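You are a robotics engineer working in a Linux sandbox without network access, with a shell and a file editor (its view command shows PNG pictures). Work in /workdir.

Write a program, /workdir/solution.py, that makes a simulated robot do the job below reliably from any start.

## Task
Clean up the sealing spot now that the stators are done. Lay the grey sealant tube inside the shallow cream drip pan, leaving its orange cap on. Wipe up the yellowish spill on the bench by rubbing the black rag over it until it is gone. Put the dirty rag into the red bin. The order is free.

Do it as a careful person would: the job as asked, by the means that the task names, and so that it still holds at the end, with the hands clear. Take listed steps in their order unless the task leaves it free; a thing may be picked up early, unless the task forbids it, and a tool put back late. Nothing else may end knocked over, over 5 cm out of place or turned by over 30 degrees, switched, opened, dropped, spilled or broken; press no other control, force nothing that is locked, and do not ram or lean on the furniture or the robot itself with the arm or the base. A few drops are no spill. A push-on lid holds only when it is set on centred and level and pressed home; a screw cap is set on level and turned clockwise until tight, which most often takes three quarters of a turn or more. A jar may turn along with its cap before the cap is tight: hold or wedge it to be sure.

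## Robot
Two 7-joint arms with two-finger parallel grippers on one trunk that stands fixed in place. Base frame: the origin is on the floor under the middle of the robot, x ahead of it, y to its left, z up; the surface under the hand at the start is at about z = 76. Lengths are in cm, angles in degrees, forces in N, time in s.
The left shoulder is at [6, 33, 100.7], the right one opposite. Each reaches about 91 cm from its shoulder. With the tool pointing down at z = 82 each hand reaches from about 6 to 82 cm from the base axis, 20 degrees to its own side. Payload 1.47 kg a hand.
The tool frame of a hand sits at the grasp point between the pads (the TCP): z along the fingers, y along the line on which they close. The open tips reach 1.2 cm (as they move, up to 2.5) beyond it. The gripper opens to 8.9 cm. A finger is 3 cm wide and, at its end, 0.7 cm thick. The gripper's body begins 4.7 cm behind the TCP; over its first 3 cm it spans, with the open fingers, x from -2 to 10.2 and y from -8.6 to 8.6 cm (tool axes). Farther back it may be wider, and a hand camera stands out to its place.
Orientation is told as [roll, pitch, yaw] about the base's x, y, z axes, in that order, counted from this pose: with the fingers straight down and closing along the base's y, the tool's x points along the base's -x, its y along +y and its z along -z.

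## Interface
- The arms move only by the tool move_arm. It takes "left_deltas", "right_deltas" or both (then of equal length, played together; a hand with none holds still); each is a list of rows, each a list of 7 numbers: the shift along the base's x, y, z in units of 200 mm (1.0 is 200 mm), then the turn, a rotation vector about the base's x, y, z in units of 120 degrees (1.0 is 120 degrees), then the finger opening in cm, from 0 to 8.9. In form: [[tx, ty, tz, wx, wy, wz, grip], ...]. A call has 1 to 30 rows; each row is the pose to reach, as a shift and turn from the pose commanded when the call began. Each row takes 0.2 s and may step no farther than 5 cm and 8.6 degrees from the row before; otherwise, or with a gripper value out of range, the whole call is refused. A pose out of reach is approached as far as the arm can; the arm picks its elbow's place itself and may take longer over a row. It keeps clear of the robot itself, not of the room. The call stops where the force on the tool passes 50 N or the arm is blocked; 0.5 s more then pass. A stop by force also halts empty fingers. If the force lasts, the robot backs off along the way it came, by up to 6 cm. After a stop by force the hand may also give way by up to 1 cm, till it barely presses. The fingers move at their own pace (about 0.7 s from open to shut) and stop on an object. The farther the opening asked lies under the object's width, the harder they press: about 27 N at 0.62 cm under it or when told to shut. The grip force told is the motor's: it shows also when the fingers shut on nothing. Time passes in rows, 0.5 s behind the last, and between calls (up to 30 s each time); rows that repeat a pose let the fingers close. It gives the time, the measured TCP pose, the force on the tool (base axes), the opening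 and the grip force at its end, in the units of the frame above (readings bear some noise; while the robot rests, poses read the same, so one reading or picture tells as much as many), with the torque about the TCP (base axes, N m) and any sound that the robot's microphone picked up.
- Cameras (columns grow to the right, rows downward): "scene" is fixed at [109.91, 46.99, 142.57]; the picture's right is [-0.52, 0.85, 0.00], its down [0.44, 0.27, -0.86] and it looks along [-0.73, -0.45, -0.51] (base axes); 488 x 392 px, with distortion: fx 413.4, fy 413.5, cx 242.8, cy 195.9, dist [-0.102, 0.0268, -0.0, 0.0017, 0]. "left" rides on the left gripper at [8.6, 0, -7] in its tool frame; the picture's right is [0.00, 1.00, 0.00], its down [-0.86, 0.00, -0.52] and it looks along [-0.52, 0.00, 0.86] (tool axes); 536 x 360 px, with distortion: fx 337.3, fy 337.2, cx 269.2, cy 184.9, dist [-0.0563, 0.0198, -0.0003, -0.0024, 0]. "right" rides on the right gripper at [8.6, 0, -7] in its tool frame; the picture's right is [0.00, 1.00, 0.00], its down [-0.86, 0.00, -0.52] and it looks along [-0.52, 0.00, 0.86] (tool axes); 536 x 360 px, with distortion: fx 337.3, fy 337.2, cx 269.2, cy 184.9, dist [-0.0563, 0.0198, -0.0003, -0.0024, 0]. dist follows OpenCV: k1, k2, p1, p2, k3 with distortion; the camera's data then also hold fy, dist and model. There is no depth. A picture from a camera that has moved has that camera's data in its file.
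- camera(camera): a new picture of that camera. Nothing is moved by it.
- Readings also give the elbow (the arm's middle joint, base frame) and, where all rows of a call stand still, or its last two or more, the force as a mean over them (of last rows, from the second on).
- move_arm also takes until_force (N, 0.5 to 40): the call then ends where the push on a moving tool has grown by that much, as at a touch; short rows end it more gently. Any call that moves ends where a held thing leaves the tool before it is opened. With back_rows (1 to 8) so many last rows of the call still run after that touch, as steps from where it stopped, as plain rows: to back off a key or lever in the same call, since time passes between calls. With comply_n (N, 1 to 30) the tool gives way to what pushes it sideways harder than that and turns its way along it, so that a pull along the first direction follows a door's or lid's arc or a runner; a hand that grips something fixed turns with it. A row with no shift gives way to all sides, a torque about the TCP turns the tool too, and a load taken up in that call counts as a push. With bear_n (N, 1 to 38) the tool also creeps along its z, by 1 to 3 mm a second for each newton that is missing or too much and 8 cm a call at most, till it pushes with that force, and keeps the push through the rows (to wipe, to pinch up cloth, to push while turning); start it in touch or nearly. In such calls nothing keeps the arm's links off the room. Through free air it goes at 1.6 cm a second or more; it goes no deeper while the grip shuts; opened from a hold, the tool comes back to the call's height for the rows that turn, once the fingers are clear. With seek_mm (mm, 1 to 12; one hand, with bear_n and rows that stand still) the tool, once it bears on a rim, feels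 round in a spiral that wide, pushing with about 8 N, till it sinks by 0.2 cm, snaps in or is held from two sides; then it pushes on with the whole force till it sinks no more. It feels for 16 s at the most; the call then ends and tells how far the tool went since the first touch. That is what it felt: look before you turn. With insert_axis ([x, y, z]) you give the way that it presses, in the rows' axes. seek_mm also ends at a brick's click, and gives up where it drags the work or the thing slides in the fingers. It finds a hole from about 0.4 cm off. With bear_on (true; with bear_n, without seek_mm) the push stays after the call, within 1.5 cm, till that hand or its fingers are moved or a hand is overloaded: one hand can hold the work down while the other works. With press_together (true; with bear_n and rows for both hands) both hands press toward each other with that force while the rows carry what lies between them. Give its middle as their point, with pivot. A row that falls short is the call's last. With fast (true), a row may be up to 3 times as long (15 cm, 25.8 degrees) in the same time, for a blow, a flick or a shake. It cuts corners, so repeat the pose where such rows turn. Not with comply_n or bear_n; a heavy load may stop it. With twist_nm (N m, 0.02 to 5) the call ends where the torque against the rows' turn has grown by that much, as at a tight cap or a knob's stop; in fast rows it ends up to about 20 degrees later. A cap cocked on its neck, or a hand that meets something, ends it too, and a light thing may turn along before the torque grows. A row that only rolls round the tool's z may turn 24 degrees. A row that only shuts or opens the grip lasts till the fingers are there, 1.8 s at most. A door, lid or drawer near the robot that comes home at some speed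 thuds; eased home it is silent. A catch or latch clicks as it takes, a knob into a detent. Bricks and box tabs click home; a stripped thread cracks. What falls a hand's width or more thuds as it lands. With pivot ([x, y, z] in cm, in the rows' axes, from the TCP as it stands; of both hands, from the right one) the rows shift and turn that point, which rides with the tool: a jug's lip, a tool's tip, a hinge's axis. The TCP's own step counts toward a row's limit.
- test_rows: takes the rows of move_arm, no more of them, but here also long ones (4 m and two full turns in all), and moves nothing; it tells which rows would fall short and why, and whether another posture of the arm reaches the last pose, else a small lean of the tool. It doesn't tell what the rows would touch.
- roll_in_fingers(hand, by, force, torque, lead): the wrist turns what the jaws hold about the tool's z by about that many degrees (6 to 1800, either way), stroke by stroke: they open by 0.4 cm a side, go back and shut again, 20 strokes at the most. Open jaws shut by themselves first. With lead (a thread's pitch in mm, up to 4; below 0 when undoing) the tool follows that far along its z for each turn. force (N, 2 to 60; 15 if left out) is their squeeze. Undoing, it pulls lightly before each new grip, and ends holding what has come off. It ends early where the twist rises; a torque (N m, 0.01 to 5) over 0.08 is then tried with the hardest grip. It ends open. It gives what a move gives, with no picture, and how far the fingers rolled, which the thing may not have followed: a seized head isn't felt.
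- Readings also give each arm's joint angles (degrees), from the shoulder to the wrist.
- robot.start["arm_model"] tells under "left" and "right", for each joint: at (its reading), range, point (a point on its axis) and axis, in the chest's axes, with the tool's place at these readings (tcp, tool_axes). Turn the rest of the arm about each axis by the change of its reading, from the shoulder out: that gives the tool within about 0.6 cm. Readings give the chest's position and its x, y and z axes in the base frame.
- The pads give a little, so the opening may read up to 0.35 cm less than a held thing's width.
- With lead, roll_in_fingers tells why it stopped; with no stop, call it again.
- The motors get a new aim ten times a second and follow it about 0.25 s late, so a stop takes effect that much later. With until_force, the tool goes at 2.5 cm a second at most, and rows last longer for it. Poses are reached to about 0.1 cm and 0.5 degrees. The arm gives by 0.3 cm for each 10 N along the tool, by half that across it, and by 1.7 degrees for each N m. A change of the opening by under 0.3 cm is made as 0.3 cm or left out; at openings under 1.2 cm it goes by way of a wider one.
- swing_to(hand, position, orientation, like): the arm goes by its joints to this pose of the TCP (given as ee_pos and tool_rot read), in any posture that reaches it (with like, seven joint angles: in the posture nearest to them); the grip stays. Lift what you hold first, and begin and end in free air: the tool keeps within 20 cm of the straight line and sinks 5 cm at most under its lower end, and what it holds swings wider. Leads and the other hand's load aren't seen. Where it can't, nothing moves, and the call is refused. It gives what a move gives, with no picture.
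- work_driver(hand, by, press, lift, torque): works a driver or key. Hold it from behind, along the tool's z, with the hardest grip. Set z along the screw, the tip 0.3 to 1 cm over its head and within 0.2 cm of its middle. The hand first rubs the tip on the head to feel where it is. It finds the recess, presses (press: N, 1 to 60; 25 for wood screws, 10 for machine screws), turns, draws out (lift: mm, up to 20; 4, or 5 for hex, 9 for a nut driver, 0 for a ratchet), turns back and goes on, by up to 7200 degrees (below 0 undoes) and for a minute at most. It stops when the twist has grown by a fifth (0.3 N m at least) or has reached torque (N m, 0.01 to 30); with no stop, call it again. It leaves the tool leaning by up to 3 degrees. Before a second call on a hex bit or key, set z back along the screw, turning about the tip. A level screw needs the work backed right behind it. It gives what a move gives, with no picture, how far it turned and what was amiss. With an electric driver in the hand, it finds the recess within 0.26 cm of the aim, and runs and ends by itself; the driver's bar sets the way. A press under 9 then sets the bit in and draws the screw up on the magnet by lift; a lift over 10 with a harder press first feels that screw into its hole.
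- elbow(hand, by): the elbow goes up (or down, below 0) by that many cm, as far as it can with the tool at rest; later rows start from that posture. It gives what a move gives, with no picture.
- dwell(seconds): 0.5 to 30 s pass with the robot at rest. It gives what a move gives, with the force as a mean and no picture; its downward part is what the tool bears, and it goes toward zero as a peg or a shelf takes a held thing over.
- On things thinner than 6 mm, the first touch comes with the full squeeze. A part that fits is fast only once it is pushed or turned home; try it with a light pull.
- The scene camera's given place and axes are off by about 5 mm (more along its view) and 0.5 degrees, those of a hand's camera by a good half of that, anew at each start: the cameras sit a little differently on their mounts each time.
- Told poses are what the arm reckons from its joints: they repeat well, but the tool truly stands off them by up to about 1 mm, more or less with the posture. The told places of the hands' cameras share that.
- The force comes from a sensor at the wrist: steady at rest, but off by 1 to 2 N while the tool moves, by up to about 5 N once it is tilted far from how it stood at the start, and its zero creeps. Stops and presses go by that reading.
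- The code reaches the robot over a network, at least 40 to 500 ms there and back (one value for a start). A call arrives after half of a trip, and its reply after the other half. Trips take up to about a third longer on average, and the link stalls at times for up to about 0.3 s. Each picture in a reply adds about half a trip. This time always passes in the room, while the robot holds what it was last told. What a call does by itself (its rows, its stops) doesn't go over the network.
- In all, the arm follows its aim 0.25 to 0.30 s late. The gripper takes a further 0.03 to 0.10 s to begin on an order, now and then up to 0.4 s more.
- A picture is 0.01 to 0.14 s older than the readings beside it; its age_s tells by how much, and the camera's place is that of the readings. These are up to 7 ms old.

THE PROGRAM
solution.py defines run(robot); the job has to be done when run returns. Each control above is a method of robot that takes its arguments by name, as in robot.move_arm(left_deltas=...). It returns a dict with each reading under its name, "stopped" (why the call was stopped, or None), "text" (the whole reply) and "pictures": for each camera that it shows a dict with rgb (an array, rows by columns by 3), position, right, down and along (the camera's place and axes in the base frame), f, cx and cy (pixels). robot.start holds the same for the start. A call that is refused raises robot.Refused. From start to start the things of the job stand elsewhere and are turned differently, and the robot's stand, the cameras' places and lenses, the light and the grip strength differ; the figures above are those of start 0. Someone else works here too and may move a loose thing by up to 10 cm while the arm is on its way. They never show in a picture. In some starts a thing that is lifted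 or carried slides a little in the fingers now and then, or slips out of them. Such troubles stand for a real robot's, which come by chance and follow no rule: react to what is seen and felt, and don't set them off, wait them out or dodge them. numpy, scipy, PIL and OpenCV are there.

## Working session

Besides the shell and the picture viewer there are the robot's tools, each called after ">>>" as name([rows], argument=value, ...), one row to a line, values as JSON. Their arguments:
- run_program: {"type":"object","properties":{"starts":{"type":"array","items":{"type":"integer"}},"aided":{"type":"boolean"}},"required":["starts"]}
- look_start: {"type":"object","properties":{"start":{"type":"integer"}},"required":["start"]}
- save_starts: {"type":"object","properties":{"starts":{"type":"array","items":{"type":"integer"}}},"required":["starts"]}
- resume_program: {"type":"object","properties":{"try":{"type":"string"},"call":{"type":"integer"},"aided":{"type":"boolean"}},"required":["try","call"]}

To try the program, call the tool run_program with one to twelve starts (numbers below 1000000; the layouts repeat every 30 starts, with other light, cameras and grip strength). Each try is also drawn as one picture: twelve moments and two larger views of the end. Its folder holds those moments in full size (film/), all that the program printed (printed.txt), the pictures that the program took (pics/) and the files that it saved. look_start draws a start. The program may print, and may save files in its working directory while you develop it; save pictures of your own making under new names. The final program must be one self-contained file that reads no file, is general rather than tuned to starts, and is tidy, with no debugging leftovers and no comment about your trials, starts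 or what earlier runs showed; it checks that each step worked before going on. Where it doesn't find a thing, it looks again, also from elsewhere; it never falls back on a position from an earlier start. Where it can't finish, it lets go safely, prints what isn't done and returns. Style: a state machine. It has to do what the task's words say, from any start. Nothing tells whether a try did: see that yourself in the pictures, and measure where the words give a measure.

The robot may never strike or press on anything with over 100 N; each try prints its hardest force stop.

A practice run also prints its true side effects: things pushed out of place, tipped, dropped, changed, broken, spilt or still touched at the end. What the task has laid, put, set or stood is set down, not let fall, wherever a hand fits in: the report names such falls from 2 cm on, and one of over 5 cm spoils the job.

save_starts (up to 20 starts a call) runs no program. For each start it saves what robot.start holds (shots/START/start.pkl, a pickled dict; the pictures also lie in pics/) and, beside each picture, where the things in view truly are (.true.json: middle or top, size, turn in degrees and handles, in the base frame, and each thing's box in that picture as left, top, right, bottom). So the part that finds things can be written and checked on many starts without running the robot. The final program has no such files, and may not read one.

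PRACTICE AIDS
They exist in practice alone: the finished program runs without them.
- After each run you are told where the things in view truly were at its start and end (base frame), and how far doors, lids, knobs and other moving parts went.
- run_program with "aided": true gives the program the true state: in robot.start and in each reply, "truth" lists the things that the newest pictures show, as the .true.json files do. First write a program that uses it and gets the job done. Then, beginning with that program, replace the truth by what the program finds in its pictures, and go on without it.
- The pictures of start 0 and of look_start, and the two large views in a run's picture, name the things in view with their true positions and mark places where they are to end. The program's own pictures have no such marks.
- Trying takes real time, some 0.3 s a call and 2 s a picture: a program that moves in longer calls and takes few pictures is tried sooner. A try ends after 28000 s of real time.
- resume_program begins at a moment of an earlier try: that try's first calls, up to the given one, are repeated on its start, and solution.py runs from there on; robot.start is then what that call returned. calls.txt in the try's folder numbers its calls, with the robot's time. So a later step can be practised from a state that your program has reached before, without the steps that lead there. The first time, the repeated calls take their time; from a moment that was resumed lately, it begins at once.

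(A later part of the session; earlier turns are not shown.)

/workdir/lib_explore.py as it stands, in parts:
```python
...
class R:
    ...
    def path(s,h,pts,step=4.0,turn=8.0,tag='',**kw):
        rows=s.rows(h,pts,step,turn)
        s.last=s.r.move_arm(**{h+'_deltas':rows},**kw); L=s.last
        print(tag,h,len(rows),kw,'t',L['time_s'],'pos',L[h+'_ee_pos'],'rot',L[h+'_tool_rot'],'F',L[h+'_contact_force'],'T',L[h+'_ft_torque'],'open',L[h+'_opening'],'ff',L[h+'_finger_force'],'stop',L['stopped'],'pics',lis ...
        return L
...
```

>>> run_program(starts=[2024,2025,2026,2027,2028,2029,2030,2031,2032,2033,2034,2035])

```text
start 2024: the program ran to its end; ended at 185 s after 104 calls; force stops 0; side effects: none; picture: runs/026_start2024/film.png
truly, at the start (base frame, cm): sealant tube middle [44.3, -23.0, 77.2], turned 0.0 degrees; drip pan middle [62.8, -14.0, 76.8], turned -88.0 degrees; rag middle [45.0, -3.1, 76.9], its own corners [[37.1, -2.0, 76.1], [38.3, -11.1, 76.6], [53.6, -2.2, 77.0], [51.6, 3.3, 76.0]], 59% lying open; reject bin middle [42.2, 22.2, 79.7], turned 91.0 degrees; sealed stator middle [44.0, -50.2, 80.2], turned 157.0 degrees; bare stator middle [55.0, -50.4, 80.2], turned -90.0 degrees; bare stator middle [43.8, -50.6, 77.4], turned -109.0 degrees; bare stator middle [54.8, -50.6, 77.4], turned -58.0 degrees; nozzle cap middle [51.1, -23.0, 77.8], turned 0.0 degrees; sealed stator middle [44.0, -62.5, 80.2], turned -62.0 degrees; bare stator middle [66.0, -50.5, 80.2], turned 160.0 degrees; sealed stator middle [54.9, -62.4, 80.2], turned -28.0 degrees; bare stator middle [43.8, -62.6, 77.4], turned 28.0 degrees; bare stator middle [65.8, -50.5, 77.4], turned -7.0 degrees; test button middle [61.0, 17.0,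 81.4], slid to -0.0 (shut 0.0, open 0.4); upper stator tray middle [60.4, -62.4, 80.5], turned -90.0 degrees
truly, at the end (base frame, cm): sealant tube middle [62.8, -13.5, 77.5], turned -51.0 degrees; drip pan middle [62.8, -14.0, 76.8], turned -88.0 degrees; rag middle [43.1, 21.4, 77.8], its own corners [[40.4, 20.4, 77.2], [39.2, 16.1, 76.5], [46.2, 21.4, 76.4], [45.0, 26.5, 76.4]], 27% lying open; reject bin middle [42.2, 22.2, 79.7], turned 91.0 degrees; nozzle cap middle [67.1, -18.9, 78.1], turned -51.0 degrees; rubber stamp middle [41.0, 64.0, 79.9], turned -86.0 degrees; solvent spray trigger middle [85.0, 7.1, 98.5], turned to -0.0 degrees (shut 0.0, open 20.0); grooved block middle [65.0, 3.0, 76.5], turned -90.0 degrees; pad of batch slips middle [42.5, 49.0, 76.4], turned -86.0 degrees; parts brush middle [82.0, -10.0, 77.7], turned -82.0 degrees; solvent spray middle [85.5, 3.5, 89.5], turned -82.0 degrees; wash beaker middle [85.0, -23.0, 80.7], turned -90.0 degrees; ink pad middle [58.5, 61.5, 76.8], turned -90.0 degrees; test button middle [61.0, 17.0, 81.4], slid to -0.0 (shut 0.0, open 0.4); marker pen middle [57.0, 48.5, 76.9], turned -8.0 degrees; tester power switch middle [65.8, 22.0, 82.2], turned to -0.0 degrees (shut 0.0, open 50.0)
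truly, parts that move: test button slides from 0 (shut) to 4 (open) mm: -0 at the start, -0 to -0 on the way, -0 at the end; solvent spray trigger turns from 0 (shut) to 20 (open) degrees: -0 at the start, -0 to -0 on the way, -0 at the end; tester power switch turns from 0 (shut) to 50 (open) degrees: -0 at the start, -0 to -0 on the way, -0 at the end; tester lid turns from 0 (shut) to 95 (open) degrees: -0 at the start, -0 to -0 on the way, -0 at the end; contact pad slides from 0 (shut) to 3 (open) mm: -0 at the start, -0 to -0 on the way, -0 at the end; tool drawer slides from 0 (shut) to 300 (open) mm: 0 at the start, 0 to 0 on the way, 0 at the end
Done: laying the tube in the drip pan
Done: wiping up the spill
Done: putting the rag into the red bin

start 2025: the program ran to its end; ended at 162 s after 104 calls; force stops 0; side effects: none; picture: runs/026_start2025/film.png
truly, at the start (base frame, cm): sealant tube middle [39.3, -18.0, 77.2], turned 0.0 degrees; drip pan middle [57.7, -9.0, 76.8], turned -89.0 degrees; rag middle [40.0, 1.9, 76.9], its own corners [[32.1, 3.0, 76.1], [33.3, -6.1, 76.6], [48.6, 2.8, 77.0], [46.6, 8.3, 76.0]], 59% lying open; reject bin middle [39.3, 22.1, 79.7], turned 83.0 degrees; nozzle cap middle [46.1, -18.0, 77.8], turned 0.0 degrees; sealed stator middle [39.0, -45.2, 80.2], turned 157.0 degrees; bare stator middle [50.0, -45.4, 80.2], turned -90.0 degrees; bare stator middle [38.8, -45.6, 77.4], turned -109.0 degrees; bare stator middle [49.8, -45.6, 77.4], turned -58.0 degrees; bare stator middle [61.0, -45.5, 80.2], turned 160.0 degrees; test button middle [56.0, 22.0, 81.4], slid to -0.0 (shut 0.0, open 0.4); bare stator middle [60.8, -45.5, 77.4], turned -7.0 degrees; sealed stator middle [39.0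, -57.5, 80.2], turned -62.0 degrees; sealed stator middle [49.9, -57.4, 80.2], turned -28.0 degrees; bare stator middle [38.8, -57.6, 77.4], turned 28.0 degrees; tester power switch middle [60.8, 27.0, 82.2], turned to -0.0 degrees (shut 0.0, open 50.0)
truly, at the end (base frame, cm): sealant tube middle [57.3, -8.6, 77.5], turned -53.0 degrees; drip pan middle [57.7, -9.0, 76.8], turned -89.0 degrees; rag middle [40.0, 22.1, 77.7], its own corners [[35.2, 20.9, 76.9], [36.3, 17.3, 76.5], [44.0, 25.0, 76.4], [39.5, 26.7, 76.4]], 28% lying open; reject bin middle [39.3, 22.1, 79.7], turned 83.0 degrees; nozzle cap middle [61.4, -14.1, 78.1], turned -53.0 degrees; rubber stamp middle [36.0, 69.0, 79.9], turned -86.0 degrees; pad of batch slips middle [37.5, 54.0, 76.4], turned -86.0 degrees; solvent spray trigger middle [80.0, 12.1, 98.5], turned to -0.0 degrees (shut 0.0, open 20.0); grooved block middle [60.0, 8.0, 76.5], turned -90.0 degrees; ink pad middle [53.5, 66.5, 76.8], turned -90.0 degrees; parts brush middle [77.0, -5.0, 77.7], turned -82.0 degrees; marker pen middle [52.0, 53.5, 76.9], turned -8.0 degrees; solvent spray middle [80.5, 8.5, 89.5], turned -82.0 degrees; wash beaker middle [80.0, -18.0, 80.7], turned -90.0 degrees; test button middle [56.0, 22.0, 81.4], slid to -0.0 (shut 0.0, open 0.4); tester lid middle [59.2, 36.5, 84.7], turned to -0.0 degrees (shut 0.0, open 95.0)
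truly, parts that move: test button slides from 0 (shut) to 4 (open) mm: -0 at the start, -0 to -0 on the way, -0 at the end; tester power switch turns from 0 (shut) to 50 (open) degrees: -0 at the start, -0 to -0 on the way, -0 at the end; tester lid turns from 0 (shut) to 95 (open) degrees: -0 at the start, -0 to -0 on the way, -0 at the end; solvent spray trigger turns from 0 (shut) to 20 (open) degrees: -0 at the start, -0 to -0 on the way, -0 at the end; contact pad slides from 0 (shut) to 3 (open) mm: -0 at the start, -0 to -0 on the way, -0 at the end
Done: laying the tube in the drip pan
Done: wiping up the spill
Done: putting the rag into the red bin

start 2026: the program ran to its end; ended at 165 s after 108 calls; force stops 0; side effects: none; picture: runs/026_start2026/film.png
truly, at the start (base frame, cm): sealant tube middle [49.3, -13.0, 77.2], turned 0.0 degrees; drip pan middle [67.7, -4.0, 76.8], turned -89.0 degrees; rag middle [50.0, 6.9, 76.9], its own corners [[42.1, 8.0, 76.1], [43.3, -1.1, 76.6], [58.6, 7.8, 77.0], [56.6, 13.3, 76.0]], 59% lying open; reject bin middle [48.4, 31.6, 79.7], turned 94.0 degrees; sealed stator middle [49.0, -40.3, 80.2], turned 157.0 degrees; nozzle cap middle [56.1, -13.0, 77.8], turned 0.0 degrees; test button middle [66.0, 27.0, 81.4], slid to -0.0 (shut 0.0, open 0.4); bare stator middle [48.8, -40.6, 77.4], turned -109.0 degrees
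truly, at the end (base frame, cm): sealant tube middle [68.0, -3.8, 77.5], turned -52.0 degrees; drip pan middle [67.7, -4.0, 76.8], turned -89.0 degrees; rag middle [49.7, 32.1, 77.7], its own corners [[46.9, 29.7, 77.3], [49.7, 25.9, 76.7], [53.9, 34.4, 76.5], [47.8, 37.2, 76.4]], 29% lying open; reject bin middle [48.4, 31.6, 79.7], turned 94.0 degrees; nozzle cap middle [72.2, -9.3, 78.1], turned -52.0 degrees; solvent spray trigger middle [90.0, 17.1, 98.5], turned to -0.0 degrees (shut 0.0, open 20.0); rubber stamp middle [46.0, 74.0, 79.9], turned -86.0 degrees; pad of batch slips middle [47.5, 59.0, 76.4], turned -86.0 degrees; grooved block middle [70.0, 13.0, 76.5], turned -90.0 degrees; parts brush middle [87.0, 0.0, 77.7], turned -82.0 degrees; solvent spray middle [90.5, 13.5, 89.5], turned -82.0 degrees; wash beaker middle [90.0, -13.0, 80.7], turned -90.0 degrees; test button middle [66.0, 27.0, 81.4], slid to -0.0 (shut 0.0, open 0.4); marker pen middle [62.0, 58.5, 76.9], turned -8.0 degrees; ink pad middle [63.5, 71.5, 76.8], turned -90.0 degrees; tester power switch middle [70.8, 32.0, 82.2], turned to -0.0 degrees (shut 0.0, open 50.0)
truly, parts that move: test button slides from 0 (shut) to 4 (open) mm: -0 at the start, -0 to -0 on the way, -0 at the end; solvent spray trigger turns from 0 (shut) to 20 (open) degrees: -0 at the start, -0 to -0 on the way, -0 at the end; tester power switch turns from 0 (shut) to 50 (open) degrees: -0 at the start, -0 to -0 on the way, -0 at the end; tester lid turns from 0 (shut) to 95 (open) degrees: -0 at the start, -0 to -0 on the way, -0 at the end; contact pad slides from 0 (shut) to 3 (open) mm: -0 at the start, -0 to -0 on the way, -0 at the end; tool drawer slides from 0 (shut) to 300 (open) mm: 0 at the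 start, 0 to 0 on the way, 0 at the end
Done: laying the tube in the drip pan
Done: wiping up the spill
Done: putting the rag into the red bin

start 2027: the program ran to its end; ended at 156 s after 106 calls; force stops 0; side effects: none; picture: runs/026_start2027/film.png
truly, at the start (base frame, cm): sealant tube middle [49.3, -23.0, 77.2], turned 0.0 degrees; drip pan middle [67.7, -14.0, 76.8], turned -89.0 degrees; rag middle [50.0, -3.1, 76.9], its own corners [[42.1, -2.0, 76.1], [43.3, -11.1, 76.6], [58.6, -2.2, 77.0], [56.6, 3.3, 76.0]], 59% lying open; reject bin middle [48.0, 25.1, 79.7], turned -86.0 degrees; nozzle cap middle [56.1, -23.0, 77.8], turned 0.0 degrees; sealed stator middle [49.0, -50.3, 80.2], turned 157.0 degrees; bare stator middle [48.8, -50.6, 77.4], turned -109.0 degrees
truly, at the end (base frame, cm): sealant tube middle [67.6, -13.8, 77.5], turned -52.0 degrees; drip pan middle [67.7, -14.0, 76.8], turned -89.0 degrees; rag middle [49.5, 25.9, 77.5], its own corners [[47.9, 23.2, 77.2], [47.1, 19.7, 76.4], [54.9, 24.6, 76.7], [52.2, 31.2, 76.9]], 28% lying open; reject bin middle [48.0, 25.1, 79.7], turned -86.0 degrees; nozzle cap middle [71.8, -19.2, 78.1], turned -52.0 degrees; rubber stamp middle [46.0, 64.0, 79.9], turned -86.0 degrees; solvent spray trigger middle [90.0, 7.1, 98.5], turned to -0.0 degrees (shut 0.0, open 20.0); grooved block middle [70.0, 3.0, 76.5], turned -90.0 degrees; parts brush middle [87.0, -10.0, 77.7], turned -82.0 degrees; pad of batch slips middle [47.5, 49.0, 76.4], turned -86.0 degrees; solvent spray middle [90.5, 3.5, 89.5], turned -82.0 degrees; wash beaker middle [90.0, -23.0, 80.7], turned -90.0 degrees; test button middle [66.0, 17.0, 81.4], slid to -0.0 (shut 0.0, open 0.4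); ink pad middle [63.5, 61.5, 76.8], turned -90.0 degrees; tester power switch middle [70.8, 22.0, 82.2], turned to -0.0 degrees (shut 0.0, open 50.0); marker pen middle [62.0, 48.5, 76.9], turned -8.0 degrees
truly, parts that move: solvent spray trigger turns from 0 (shut) to 20 (open) degrees: -0 at the start, -0 to -0 on the way, -0 at the end; test button slides from 0 (shut) to 4 (open) mm: -0 at the start, -0 to -0 on the way, -0 at the end; tester power switch turns from 0 (shut) to 50 (open) degrees: -0 at the start, -0 to -0 on the way, -0 at the end; tester lid turns from 0 (shut) to 95 (open) degrees: -0 at the start, -0 to -0 on the way, -0 at the end; contact pad slides from 0 (shut) to 3 (open) mm: -0 at the start, -0 to -0 on the way, -0 at the end; tool drawer slides from 0 (shut) to 300 (open) mm: 0 at the start, 0 to 0 on the way, 0 at the end
Done: laying the tube in the drip pan
Done: wiping up the spill
Done: putting the rag into the red bin

start 2028: the program ran to its end; ended at 183 s after 106 calls; force stops 0; side effects: none; picture: runs/026_start2028/film.png
truly, at the start (base frame, cm): sealant tube middle [44.3, -18.0, 77.2], turned 0.0 degrees; drip pan middle [62.7, -9.0, 76.8], turned -89.0 degrees; rag middle [45.0, 1.9, 76.9], its own corners [[37.1, 3.0, 76.1], [38.3, -6.1, 76.6], [53.6, 2.8, 77.0], [51.6, 8.3, 76.0]], 59% lying open; reject bin middle [42.2, 25.5, 79.7], turned 84.0 degrees; sealed stator middle [44.0, -45.3, 80.2], turned 157.0 degrees; nozzle cap middle [51.1, -18.0, 77.8], turned 0.0 degrees; test button middle [61.0, 22.0, 81.4], slid to -0.0 (shut 0.0, open 0.4); bare stator middle [43.8, -45.6, 77.4], turned -109.0 degrees; bare stator middle [55.0, -45.4, 80.2], turned -90.0 degrees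; grooved block middle [65.0, 8.0, 76.5], turned -90.0 degrees; bare stator middle [54.8, -45.6, 77.4], turned -58.0 degrees; tester power switch middle [65.8, 27.0, 82.2], turned to -0.0 degrees (shut 0.0, open 50.0); sealed stator middle [44.0, -57.5, 80.2], turned -62.0 degrees; bare stator middle [43.8, -57.6, 77.4], turned 28.0 degrees; bare stator middle [66.0, -45.5, 80.2], turned 160.0 degrees; tester lid middle [64.2, 36.5, 84.7], turned to -0.0 degrees (shut 0.0, open 95.0)
truly, at the end (base frame, cm): sealant tube middle [62.6, -9.2, 77.5], turned -52.0 degrees; drip pan middle [62.7, -9.0, 76.8], turned -89.0 degrees; rag middle [43.5, 26.2, 77.5], its own corners [[39.2, 23.2, 76.4], [43.1, 20.4, 76.4], [48.1, 24.6, 76.6], [44.9, 29.8, 76.4]], 28% lying open; reject bin middle [42.2, 25.5, 79.7], turned 84.0 degrees; nozzle cap middle [66.9, -14.6, 78.1], turned -52.0 degrees; rubber stamp middle [41.0, 69.0, 79.9], turned -86.0 degrees; pad of batch slips middle [42.5, 54.0, 76.4], turned -86.0 degrees; grooved block middle [65.0, 8.0, 76.5], turned -90.0 degrees; parts brush middle [82.0, -5.0, 77.7], turned -82.0 degrees; solvent spray middle [85.5, 8.5, 89.5], turned -82.0 degrees; wash beaker middle [85.0, -18.0, 80.7], turned -90.0 degrees; ink pad middle [58.5, 66.5, 76.8], turned -90.0 degrees; marker pen middle [57.0, 53.5, 76.9], turned -8.0 degrees; test button middle [61.0, 22.0, 81.4], slid to -0.0 (shut 0.0, open 0.4); tester power switch middle [65.8, 27.0, 82.2], turned to -0.0 degrees (shut 0.0, open 50.0)
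truly, parts that move: test button slides from 0 (shut) to 4 (open) mm: -0 at the start, -0 to -0 on the way, -0 at the end; tester power switch turns from 0 (shut) to 50 (open) degrees: -0 at the start, -0 to -0 on the way, -0 at the end; tester lid turns from 0 (shut) to 95 (open) degrees: -0 at the start, -0 to -0 on the way, -0 at the end; contact pad slides from 0 (shut) to 3 (open) mm: -0 at the start, -0 to -0 on the way, -0 at the end; tool drawer slides from 0 (shut) to 300 (open) mm: 0 at the start, 0 to 0 on the way, 0 at the end
Done: laying the tube in the drip pan
Done: wiping up the spill
Done: putting the rag into the red bin

start 2029: the program ran to its end; ended at 174 s after 106 calls; force stops 0; side effects: none; picture: runs/026_start2029/film.png
truly, at the start (base frame, cm): sealant tube middle [49.3, -18.0, 77.2], turned 0.0 degrees; drip pan middle [67.7, -9.0, 76.8], turned -89.0 degrees; rag middle [50.0, 1.9, 76.9], its own corners [[42.1, 3.0, 76.1], [43.3, -6.1, 76.6], [58.6, 2.8, 77.0], [56.6, 8.3, 76.0]], 59% lying open; reject bin middle [46.6, 27.3, 79.7], turned -95.0 degrees; nozzle cap middle [56.1, -18.0, 77.8], turned 0.0 degrees; sealed stator middle [49.0, -45.3, 80.2], turned 157.0 degrees; bare stator middle [48.8, -45.6, 77.4], turned -109.0 degrees; bare stator middle [60.0, -45.4, 80.2], turned -90.0 degrees; bare stator middle [59.8, -45.6, 77.4], turned -58.0 degrees; test button middle [66.0, 22.0, 81.4], slid to -0.0 (shut 0.0, open 0.4); sealed stator middle [49.0, -57.5, 80.2], turned -62.0 degrees
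truly, at the end (base frame, cm): sealant tube middle [67.9, -8.4, 77.5], turned -51.0 degrees; drip pan middle [67.7, -9.0, 76.8], turned -89.0 degrees; rag middle [47.9, 27.1, 77.6], its own corners [[44.4, 25.1, 76.7], [48.1, 21.5, 76.4], [52.5, 25.5, 76.7], [49.9, 30.1, 76.6]], 30% lying open; reject bin middle [46.6, 27.3, 79.7], turned -95.0 degrees; nozzle cap middle [72.2, -13.7, 78.1], turned -51.0 degrees; rubber stamp middle [46.0, 69.0, 79.9], turned -86.0 degrees; solvent spray trigger middle [90.0, 12.1, 98.5], turned to -0.0 degrees (shut 0.0, open 20.0); grooved block middle [70.0, 8.0, 76.5], turned -90.0 degrees; pad of batch slips middle [47.5, 54.0, 76.4], turned -86.0 degrees; parts brush middle [87.0, -5.0, 77.7], turned -82.0 degrees; solvent spray middle [90.5, 8.5, 89.5], turned -82.0 degrees; wash beaker middle [90.0, -18.0, 80.7], turned -90.0 degrees; test button middle [66.0, 22.0, 81.4], slid to -0.0 (shut 0.0, open 0.4); ink pad middle [63.5, 66.5, 76.8], turned -90.0 degrees; marker pen middle [62.0, 53.5, 76.9], turned -8.0 degrees; tester power switch middle [70.8, 27.0, 82.2], turned to -0.0 degrees (shut 0.0, open 50.0)
truly, parts that move: test button slides from 0 (shut) to 4 (open) mm: -0 at the start, -0 to -0 on the way, -0 at the end; solvent spray trigger turns from 0 (shut) to 20 (open) degrees: -0 at the start, -0 to -0 on the way, -0 at the end; tester power switch turns from 0 (shut) to 50 (open) degrees: -0 at the start, -0 to -0 on the way, -0 at the end; tester lid turns from 0 (shut) to 95 (open) degrees: -0 at the start, -0 to -0 on the way, -0 at the end; contact pad slides from 0 (shut) to 3 (open) mm: -0 at the start, -0 to -0 on the way, -0 at the end; tool drawer slides from 0 (shut) to 300 (open) mm: 0 at the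 start, 0 to 0 on the way, 0 at the end
Done: laying the tube in the drip pan
Done: wiping up the spill
Done: putting the rag into the red bin

start 2030: the program ran to its end; ended at 212 s after 134 calls; force stops 0; side effects: none; picture: runs/026_start2030/film.png
truly, at the start (base frame, cm): sealant tube middle [44.3, -18.0, 77.2], turned 0.0 degrees; drip pan middle [62.7, -9.0, 76.8], turned -89.0 degrees; rag middle [45.0, 1.9, 76.9], its own corners [[37.1, 3.0, 76.1], [38.3, -6.1, 76.6], [53.6, 2.8, 77.0], [51.6, 8.3, 76.0]], 59% lying open; reject bin middle [45.4, 32.1, 79.7], turned 88.0 degrees; nozzle cap middle [51.1, -18.0, 77.8], turned 0.0 degrees; sealed stator middle [44.0, -45.3, 80.2], turned 157.0 degrees; bare stator middle [43.8, -45.6, 77.4], turned -109.0 degrees; bare stator middle [55.0, -45.4, 80.2], turned -90.0 degrees; bare stator middle [54.8, -45.6, 77.4], turned -58.0 degrees; test button middle [61.0, 22.0, 81.4], slid to -0.0 (shut 0.0, open 0.4); bare stator middle [66.0, -45.5, 80.2], turned 160.0 degrees
truly, at the end (base frame, cm): sealant tube middle [62.9, -8.7, 77.5], turned -56.0 degrees; drip pan middle [63.0, -8.7, 76.8], turned -89.0 degrees; rag middle [47.4, 32.7, 77.6], its own corners [[43.6, 31.8, 76.4], [47.5, 27.6, 76.4], [51.0, 29.1, 77.1], [50.4, 36.1, 76.4]], 32% lying open; reject bin middle [45.4, 32.1, 79.7], turned 88.0 degrees; nozzle cap middle [66.8, -14.4, 78.1], turned -56.0 degrees; rubber stamp middle [41.0, 69.0, 79.9], turned -86.0 degrees; solvent spray trigger middle [85.0, 12.1, 98.5], turned to -0.0 degrees (shut 0.0, open 20.0); pad of batch slips middle [42.5, 54.0, 76.4], turned -86.0 degrees; grooved block middle [65.0, 8.0, 76.5], turned -90.0 degrees; parts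 brush middle [82.0, -5.0, 77.7], turned -82.0 degrees; solvent spray middle [85.5, 8.5, 89.5], turned -82.0 degrees; wash beaker middle [85.0, -18.0, 80.7], turned -90.0 degrees; ink pad middle [58.5, 66.5, 76.8], turned -90.0 degrees; test button middle [61.0, 22.0, 81.4], slid to -0.0 (shut 0.0, open 0.4); marker pen middle [57.0, 53.5, 76.9], turned -8.0 degrees; tester power switch middle [65.8, 27.0, 82.2], turned to -0.0 degrees (shut 0.0, open 50.0)
truly, parts that move: test button slides from 0 (shut) to 4 (open) mm: -0 at the start, -0 to -0 on the way, -0 at the end; solvent spray trigger turns from 0 (shut) to 20 (open) degrees: -0 at the start, -0 to -0 on the way, -0 at the end; tester power switch turns from 0 (shut) to 50 (open) degrees: -0 at the start, -0 to -0 on the way, -0 at the end; tester lid turns from 0 (shut) to 95 (open) degrees: -0 at the start, -0 to -0 on the way, -0 at the end; contact pad slides from 0 (shut) to 3 (open) mm: -0 at the start, -0 to -0 on the way, -0 at the end; tool drawer slides from 0 (shut) to 300 (open) mm: 0 at the start, 0 to 0 on the way, 0 at the end
LAY_TUBE: stopped in row 8 (right hand): the held thing left the tool; the commanded pose is now the measured one
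Done: laying the tube in the drip pan
Done: wiping up the spill
Done: putting the rag into the red bin

start 2031: the program ran to its end; ended at 170 s after 107 calls; force stops 0; side effects: none; picture: runs/026_start2031/film.png
truly, at the start (base frame, cm): sealant tube middle [49.3, -18.0, 77.2], turned 0.0 degrees; drip pan middle [67.7, -9.0, 76.8], turned -89.0 degrees; rag middle [50.0, 1.9, 76.9], its own corners [[42.1, 3.0, 76.1], [43.3, -6.1, 76.6], [58.6, 2.8, 77.0], [56.6, 8.3, 76.0]], 59% lying open; reject bin middle [48.2, 26.8, 79.7], turned 97.0 degrees; nozzle cap middle [56.1, -18.0, 77.8], turned 0.0 degrees; sealed stator middle [49.0, -45.3, 80.2], turned 157.0 degrees; bare stator middle [48.8, -45.6, 77.4], turned -109.0 degrees; bare stator middle [60.0, -45.4, 80.2], turned -90.0 degrees; bare stator middle [59.8, -45.6, 77.4], turned -58.0 degrees; sealed stator middle [49.0, -57.5, 80.2], turned -62.0 degrees; bare stator middle [71.0, -45.5, 80.2], turned 160.0 degrees; test button middle [66.0, 22.0, 81.4], slid to -0.0 (shut 0.0, open 0.4)
truly, at the end (base frame, cm): sealant tube middle [68.0, -8.9, 77.5], turned -51.0 degrees; drip pan middle [67.7, -9.0, 76.8], turned -89.0 degrees; rag middle [49.5, 27.3, 77.6], its own corners [[46.5, 26.4, 77.0], [47.9, 21.9, 76.4], [54.5, 26.7, 76.4], [52.0, 31.9, 76.4]], 28% lying open; reject bin middle [48.2, 26.8, 79.7], turned 97.0 degrees; nozzle cap middle [72.3, -14.2, 78.1], turned -51.0 degrees; rubber stamp middle [46.0, 69.0, 79.9], turned -86.0 degrees; grooved block middle [70.0, 8.0, 76.5], turned -90.0 degrees; pad of batch slips middle [47.5, 54.0, 76.4], turned -86.0 degrees; parts brush middle [87.0, -5.0, 77.7], turned -82.0 degrees; solvent spray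 middle [90.5, 8.5, 89.5], turned -82.0 degrees; wash beaker middle [90.0, -18.0, 80.7], turned -90.0 degrees; test button middle [66.0, 22.0, 81.4], slid to -0.0 (shut 0.0, open 0.4); ink pad middle [63.5, 66.5, 76.8], turned -90.0 degrees; marker pen middle [62.0, 53.5, 76.9], turned -8.0 degrees; tester power switch middle [70.8, 27.0, 82.2], turned to -0.0 degrees (shut 0.0, open 50.0)
truly, parts that move: test button slides from 0 (shut) to 4 (open) mm: -0 at the start, -0 to -0 on the way, -0 at the end; tester power switch turns from 0 (shut) to 50 (open) degrees: -0 at the start, -0 to -0 on the way, -0 at the end; tester lid turns from 0 (shut) to 95 (open) degrees: -0 at the start, -0 to -0 on the way, -0 at the end; contact pad slides from 0 (shut) to 3 (open) mm: -0 at the start, -0 to -0 on the way, -0 at the end; tool drawer slides from 0 (shut) to 300 (open) mm: 0 at the start, 0 to 0 on the way, 0 at the end
Done: laying the tube in the drip pan
Done: wiping up the spill
Done: putting the rag into the red bin

start 2032: the program ran to its end; ended at 172 s after 108 calls; force stops 0; side effects: none; picture: runs/026_start2032/film.png
truly, at the start (base frame, cm): sealant tube middle [49.3, -18.0, 77.2], turned 0.0 degrees; drip pan middle [67.7, -9.0, 76.8], turned -89.0 degrees; rag middle [50.0, 1.9, 76.9], its own corners [[42.1, 3.0, 76.1], [43.3, -6.1, 76.6], [58.6, 2.8, 77.0], [56.6, 8.3, 76.0]], 59% lying open; reject bin middle [47.5, 31.2, 79.7], turned -81.0 degrees; nozzle cap middle [56.1, -18.0, 77.8], turned 0.0 degrees; sealed stator middle [49.0, -45.3, 80.2], turned 157.0 degrees; bare stator middle [48.8, -45.6, 77.4], turned -109.0 degrees; bare stator middle [60.0, -45.4, 80.2], turned -90.0 degrees; test button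 middle [66.0, 22.0, 81.4], slid to -0.0 (shut 0.0, open 0.4); bare stator middle [59.8, -45.6, 77.4], turned -58.0 degrees
truly, at the end (base frame, cm): sealant tube middle [68.1, -8.7, 77.5], turned -51.0 degrees; drip pan middle [67.7, -9.0, 76.8], turned -89.0 degrees; rag middle [48.5, 32.2, 77.7], its own corners [[45.5, 30.0, 77.2], [49.3, 26.4, 76.5], [49.7, 32.8, 76.5], [49.7, 37.4, 76.4]], 25% lying open; reject bin middle [47.5, 31.2, 79.7], turned -81.0 degrees; nozzle cap middle [72.4, -14.1, 78.1], turned -51.0 degrees; rubber stamp middle [46.0, 69.0, 79.9], turned -86.0 degrees; solvent spray trigger middle [90.0, 12.1, 98.5], turned to -0.0 degrees (shut 0.0, open 20.0); grooved block middle [70.0, 8.0, 76.5], turned -90.0 degrees; pad of batch slips middle [47.5, 54.0, 76.4], turned -86.0 degrees; parts brush middle [87.0, -5.0, 77.7], turned -82.0 degrees; solvent spray middle [90.5, 8.5, 89.5], turned -82.0 degrees; wash beaker middle [90.0, -18.0, 80.7], turned -90.0 degrees; test button middle [66.0, 22.0, 81.4], slid to -0.0 (shut 0.0, open 0.4); ink pad middle [63.5, 66.5, 76.8], turned -90.0 degrees; marker pen middle [62.0, 53.5, 76.9], turned -8.0 degrees; tester power switch middle [70.8, 27.0, 82.2], turned to -0.0 degrees (shut 0.0, open 50.0)
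truly, parts that move: test button slides from 0 (shut) to 4 (open) mm: -0 at the start, -0 to -0 on the way, -0 at the end; solvent spray trigger turns from 0 (shut) to 20 (open) degrees: -0 at the start, -0 to -0 on the way, -0 at the end; tester power switch turns from 0 (shut) to 50 (open) degrees: -0 at the start, -0 to -0 on the way, -0 at the end; tester lid turns from 0 (shut) to 95 (open) degrees: -0 at the start, -0 to -0 on the way, -0 at the end; contact pad slides from 0 (shut) to 3 (open) mm: -0 at the start, -0 to -0 on the way, -0 at the end; tool drawer slides from 0 (shut) to 300 (open) mm: 0 at the start, 0 to 0 on the way, 0 at the end
Done: laying the tube in the drip pan
Done: wiping up the spill
Done: putting the rag into the red bin

start 2033: the program ran to its end; ended at 183 s after 126 calls; force stops 0; side effects: none; picture: runs/026_start2033/film.png
truly, at the start (base frame, cm): sealant tube middle [44.3, -23.0, 77.2], turned 0.0 degrees; drip pan middle [62.7, -14.0, 76.8], turned -89.0 degrees; rag middle [45.0, -3.1, 76.9], its own corners [[37.1, -2.0, 76.1], [38.3, -11.1, 76.6], [53.6, -2.2, 77.0], [51.6, 3.3, 76.0]], 59% lying open; reject bin middle [43.1, 23.9, 79.7], turned -87.0 degrees; test button middle [61.0, 17.0, 81.4], slid to -0.0 (shut 0.0, open 0.4); nozzle cap middle [51.1, -23.0, 77.8], turned 0.0 degrees; tester power switch middle [65.8, 22.0, 82.2], turned to -0.0 degrees (shut 0.0, open 50.0); grooved block middle [65.0, 3.0, 76.5], turned -90.0 degrees
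truly, at the end (base frame, cm): sealant tube middle [63.0, -13.6, 77.5], turned -54.0 degrees; drip pan middle [62.7, -14.0, 76.8], turned -89.0 degrees; rag middle [43.5, 24.1, 77.6], its own corners [[41.2, 22.5, 77.0], [42.0, 18.2, 76.6], [48.4, 25.7, 76.5], [42.6, 29.5, 76.4]], 28% lying open; reject bin middle [43.1, 23.9, 79.7], turned -87.0 degrees; nozzle cap middle [67.1, -19.2, 78.1], turned -54.0 degrees; rubber stamp middle [41.0, 64.0, 79.9], turned -86.0 degrees; grooved block middle [65.0, 3.0, 76.5], turned -90.0 degrees; pad of batch slips middle [42.5, 49.0, 76.4], turned -86.0 degrees; parts brush middle [82.0, -10.0, 77.7], turned -82.0 degrees; solvent spray middle [85.5, 3.5, 89.5], turned -82.0 degrees; wash beaker middle [85.0, -23.0, 80.7], turned -90.0 degrees; ink pad middle [58.5, 61.5, 76.8], turned -90.0 degrees; test button middle [61.0, 17.0, 81.4], slid to -0.0 (shut 0.0, open 0.4); marker pen middle [57.0, 48.5, 76.9], turned -8.0 degrees; tester power switch middle [65.8, 22.0, 82.2], turned to -0.0 degrees (shut 0.0, open 50.0)
truly, parts that move: test button slides from 0 (shut) to 4 (open) mm: -0 at the start, -0 to -0 on the way, -0 at the end; tester power switch turns from 0 (shut) to 50 (open) degrees: -0 at the start, -0 to -0 on the way, -0 at the end; tester lid turns from 0 (shut) to 95 (open) degrees: -0 at the start, -0 to -0 on the way, -0 at the end; contact pad slides from 0 (shut) to 3 (open) mm: -0 at the start, -0 to -0 on the way, -0 at the end
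TAKE_TUBE: the tube is not in the hand
Done: laying the tube in the drip pan
Done: wiping up the spill
Done: putting the rag into the red bin

start 2034: the program ran to its end; ended at 160 s after 106 calls; force stops 0; side effects: none; picture: runs/026_start2034/film.png
truly, at the start (base frame, cm): sealant tube middle [44.3, -18.0, 77.2], turned 0.0 degrees; drip pan middle [62.7, -9.0, 76.8], turned -89.0 degrees; rag middle [45.0, 1.9, 76.9], its own corners [[37.1, 3.0, 76.1], [38.3, -6.1, 76.6], [53.6, 2.8, 77.0], [51.6, 8.3, 76.0]], 59% lying open; reject bin middle [44.5, 27.5, 79.7], turned 87.0 degrees; nozzle cap middle [51.1, -18.0, 77.8], turned 0.0 degrees; sealed stator middle [44.0, -45.3, 80.2], turned 157.0 degrees; bare stator middle [43.8, -45.6, 77.4], turned -109.0 degrees; bare stator middle [55.0, -45.4, 80.2], turned -90.0 degrees; bare stator middle [54.8, -45.6, 77.4], turned -58.0 degrees; test button middle [61.0, 22.0, 81.4], slid to -0.0 (shut 0.0, open 0.4); sealed stator middle [44.0, -57.5, 80.2], turned -62.0 degrees; bare stator middle [66.0, -45.5, 80.2], turned 160.0 degrees
truly, at the end (base frame, cm): sealant tube middle [62.6, -8.3, 77.5], turned -51.0 degrees; drip pan middle [62.7, -9.0, 76.8], turned -89.0 degrees; rag middle [45.7, 27.7, 77.6], its own corners [[40.7, 25.0, 76.4], [42.2, 22.9, 76.5], [49.1, 27.8, 76.5], [46.9, 34.3, 76.4]], 34% lying open; reject bin middle [44.5, 27.5, 79.7], turned 87.0 degrees; nozzle cap middle [66.9, -13.7, 78.1], turned -51.0 degrees; rubber stamp middle [41.0, 69.0, 79.9], turned -86.0 degrees; solvent spray trigger middle [85.0, 12.1, 98.5], turned to -0.0 degrees (shut 0.0, open 20.0); pad of batch slips middle [42.5, 54.0, 76.4], turned -86.0 degrees; grooved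 block middle [65.0, 8.0, 76.5], turned -90.0 degrees; parts brush middle [82.0, -5.0, 77.7], turned -82.0 degrees; solvent spray middle [85.5, 8.5, 89.5], turned -82.0 degrees; wash beaker middle [85.0, -18.0, 80.7], turned -90.0 degrees; ink pad middle [58.5, 66.5, 76.8], turned -90.0 degrees; test button middle [61.0, 22.0, 81.4], slid to -0.0 (shut 0.0, open 0.4); marker pen middle [57.0, 53.5, 76.9], turned -8.0 degrees; tester power switch middle [65.8, 27.0, 82.2], turned to -0.0 degrees (shut 0.0, open 50.0)
truly, parts that move: test button slides from 0 (shut) to 4 (open) mm: -0 at the start, -0 to -0 on the way, -0 at the end; solvent spray trigger turns from 0 (shut) to 20 (open) degrees: -0 at the start, -0 to -0 on the way, -0 at the end; tester power switch turns from 0 (shut) to 50 (open) degrees: -0 at the start, -0 to -0 on the way, -0 at the end; tester lid turns from 0 (shut) to 95 (open) degrees: -0 at the start, -0 to -0 on the way, -0 at the end; contact pad slides from 0 (shut) to 3 (open) mm: -0 at the start, -0 to -0 on the way, -0 at the end; tool drawer slides from 0 (shut) to 300 (open) mm: 0 at the start, 0 to 0 on the way, 0 at the end
Done: laying the tube in the drip pan
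Done: wiping up the spill
Done: putting the rag into the red bin

start 2035: the program ran to its end; ended at 235 s after 173 calls; force stops 0; side effects: none; picture: runs/026_start2035/film.png
truly, at the start (base frame, cm): sealant tube middle [49.3, -13.0, 77.2], turned 0.0 degrees; drip pan middle [67.7, -4.0, 76.8], turned -89.0 degrees; rag middle [50.0, 6.9, 76.9], its own corners [[42.1, 8.0, 76.1], [43.3, -1.1, 76.6], [58.6, 7.8, 77.0], [56.6, 13.3, 76.0]], 59% lying open; reject bin middle [49.4, 28.3, 79.7], turned -100.0 degrees; nozzle cap middle [56.1, -13.0, 77.8], turned 0.0 degrees; sealed stator middle [49.0, -40.3, 80.2], turned 157.0 degrees; bare stator middle [48.8, -40.6, 77.4], turned -109.0 degrees; test button middle [66.0, 27.0, 81.4], slid to -0.0 (shut 0.0, open 0.4)
truly, at the end (base frame, cm): sealant tube middle [67.3, -4.1, 77.5], turned -54.0 degrees; drip pan middle [67.8, -4.0, 76.8], turned -89.0 degrees; rag middle [50.3, 29.1, 77.6], its own corners [[48.2, 27.3, 76.5], [47.9, 22.2, 76.4], [54.8, 27.9, 76.5], [53.1, 32.4, 76.4]], 29% lying open; reject bin middle [49.4, 28.3, 79.7], turned -100.0 degrees; nozzle cap middle [71.4, -9.7, 78.1], turned -54.0 degrees; solvent spray trigger middle [90.0, 17.1, 98.5], turned to -0.0 degrees (shut 0.0, open 20.0); rubber stamp middle [46.0, 74.0, 79.9], turned -86.0 degrees; pad of batch slips middle [47.5, 59.0, 76.4], turned -86.0 degrees; grooved block middle [70.0, 13.0, 76.5], turned -90.0 degrees; parts brush middle [87.0, 0.0, 77.7], turned -82.0 degrees; solvent spray middle [90.5, 13.5, 89.5], turned -82.0 degrees; wash beaker middle [90.0, -13.0, 80.7], turned -90.0 degrees; test button middle [66.0, 27.0, 81.4], slid to -0.0 (shut 0.0, open 0.4); marker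 pen middle [62.0, 58.5, 76.9], turned -8.0 degrees; ink pad middle [63.5, 71.5, 76.8], turned -90.0 degrees; tester power switch middle [70.8, 32.0, 82.2], turned to -0.0 degrees (shut 0.0, open 50.0)
truly, parts that move: test button slides from 0 (shut) to 4 (open) mm: -0 at the start, -0 to -0 on the way, -0 at the end; solvent spray trigger turns from 0 (shut) to 20 (open) degrees: -0 at the start, -0 to -0 on the way, -0 at the end; tester power switch turns from 0 (shut) to 50 (open) degrees: -0 at the start, -0 to -0 on the way, -0 at the end; tester lid turns from 0 (shut) to 95 (open) degrees: -0 at the start, -0 to -0 on the way, -0 at the end; contact pad slides from 0 (shut) to 3 (open) mm: -0 at the start, -0 to -0 on the way, -0 at the end; tool drawer slides from 0 (shut) to 300 (open) mm: 0 at the start, 0 to 0 on the way, 0 at the end
LAY_TUBE: stopped in row 7 (right hand): the held thing left the tool; the commanded pose is now the measured one
TAKE_TUBE: the tube is not in the hand
Done: laying the tube in the drip pan
Done: wiping up the spill
Done: putting the rag into the red bin
```

```bash
cd /workdir && python3 spillpics.py 'runs/026_*' && python3 - <<'E'
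from PIL import Image, ImageDraw
import glob,os
W,H=268,180
rows=[]
for st,lo,n in((2030,12,10),(2033,12,10),(2035,12,20)):
    fs=[f for f in sorted(glob.glob(f'runs/026_start{st}/pics/*_right.png')) if int(os.path.basename(f)[:3])>=lo][:n]
    rows+= [(st,f) for f in fs]
im=Image.new('RGB',(W*5,H*8))
for i,(st,f) in enumerate(rows):
    p=Image.open(f).convert('RGB').resize((W,H))
    ImageDraw.Draw(p).text((3,3),f'{st} {os.path.basename(f)[:3]}',fill=(255,0,255))
    im.paste(p,(i%5*W,i//5*H))
im.save('view/a.png')
E
for s in 2030 2033 2035; do echo $s; sed -n 13,36p runs/026_start$s/calls.txt | awk '{printf "%s:%s:%s ",$1,$2,$4}'; echo; done
```

```text
2030
13:17.0:camera 14:18.2:move_arm 15:20.3:move_arm 16:21.7:move_arm 17:22.0:camera 18:23.5:move_arm 19:24.7:dwell 20:25.0:camera 21:25.3:camera 22:25.8:test_rows 23:28.0:move_arm 24:29.3:dwell 25:30.8:move_arm 26:32.0:move_arm 27:33.6:move_arm 28:35.2:move_arm 29:37.3:swing_to 30:37.5:test_rows 31:38.9:move_arm 32:39.2:camera 33:39.8:camera 34:42.7:move_arm 35:42.9:camera 36:44.3:move_arm 
2033
13:15.7:camera 14:16.6:move_arm 15:18.6:move_arm 16:19.6:move_arm 17:19.7:camera 18:21.0:move_arm 19:22.1:dwell 20:23.2:dwell 21:25.0:move_arm 22:26.1:move_arm 23:27.5:move_arm 24:28.7:move_arm 25:29.9:swing_to 26:30.0:test_rows 27:31.4:move_arm 28:31.5:camera 29:32.0:camera 30:34.0:move_arm 31:34.1:camera 32:35.2:move_arm 33:35.3:camera 34:36.5:dwell 35:36.6:camera 36:37.6:move_arm 
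2035
13:15.7:camera 14:16.7:move_arm 15:18.8:move_arm 16:20.1:move_arm 17:20.3:camera 18:21.7:move_arm 19:22.8:dwell 20:23.0:camera 21:23.2:camera 22:23.6:test_rows 23:25.6:move_arm 24:26.8:dwell 25:28.7:move_arm 26:29.8:move_arm 27:31.6:move_arm 28:32.7:move_arm 29:34.8:swing_to 30:34.9:test_rows 31:36.4:move_arm 32:36.6:camera 33:37.1:camera 34:39.8:move_arm 35:39.9:camera 36:41.1:move_arm 
```

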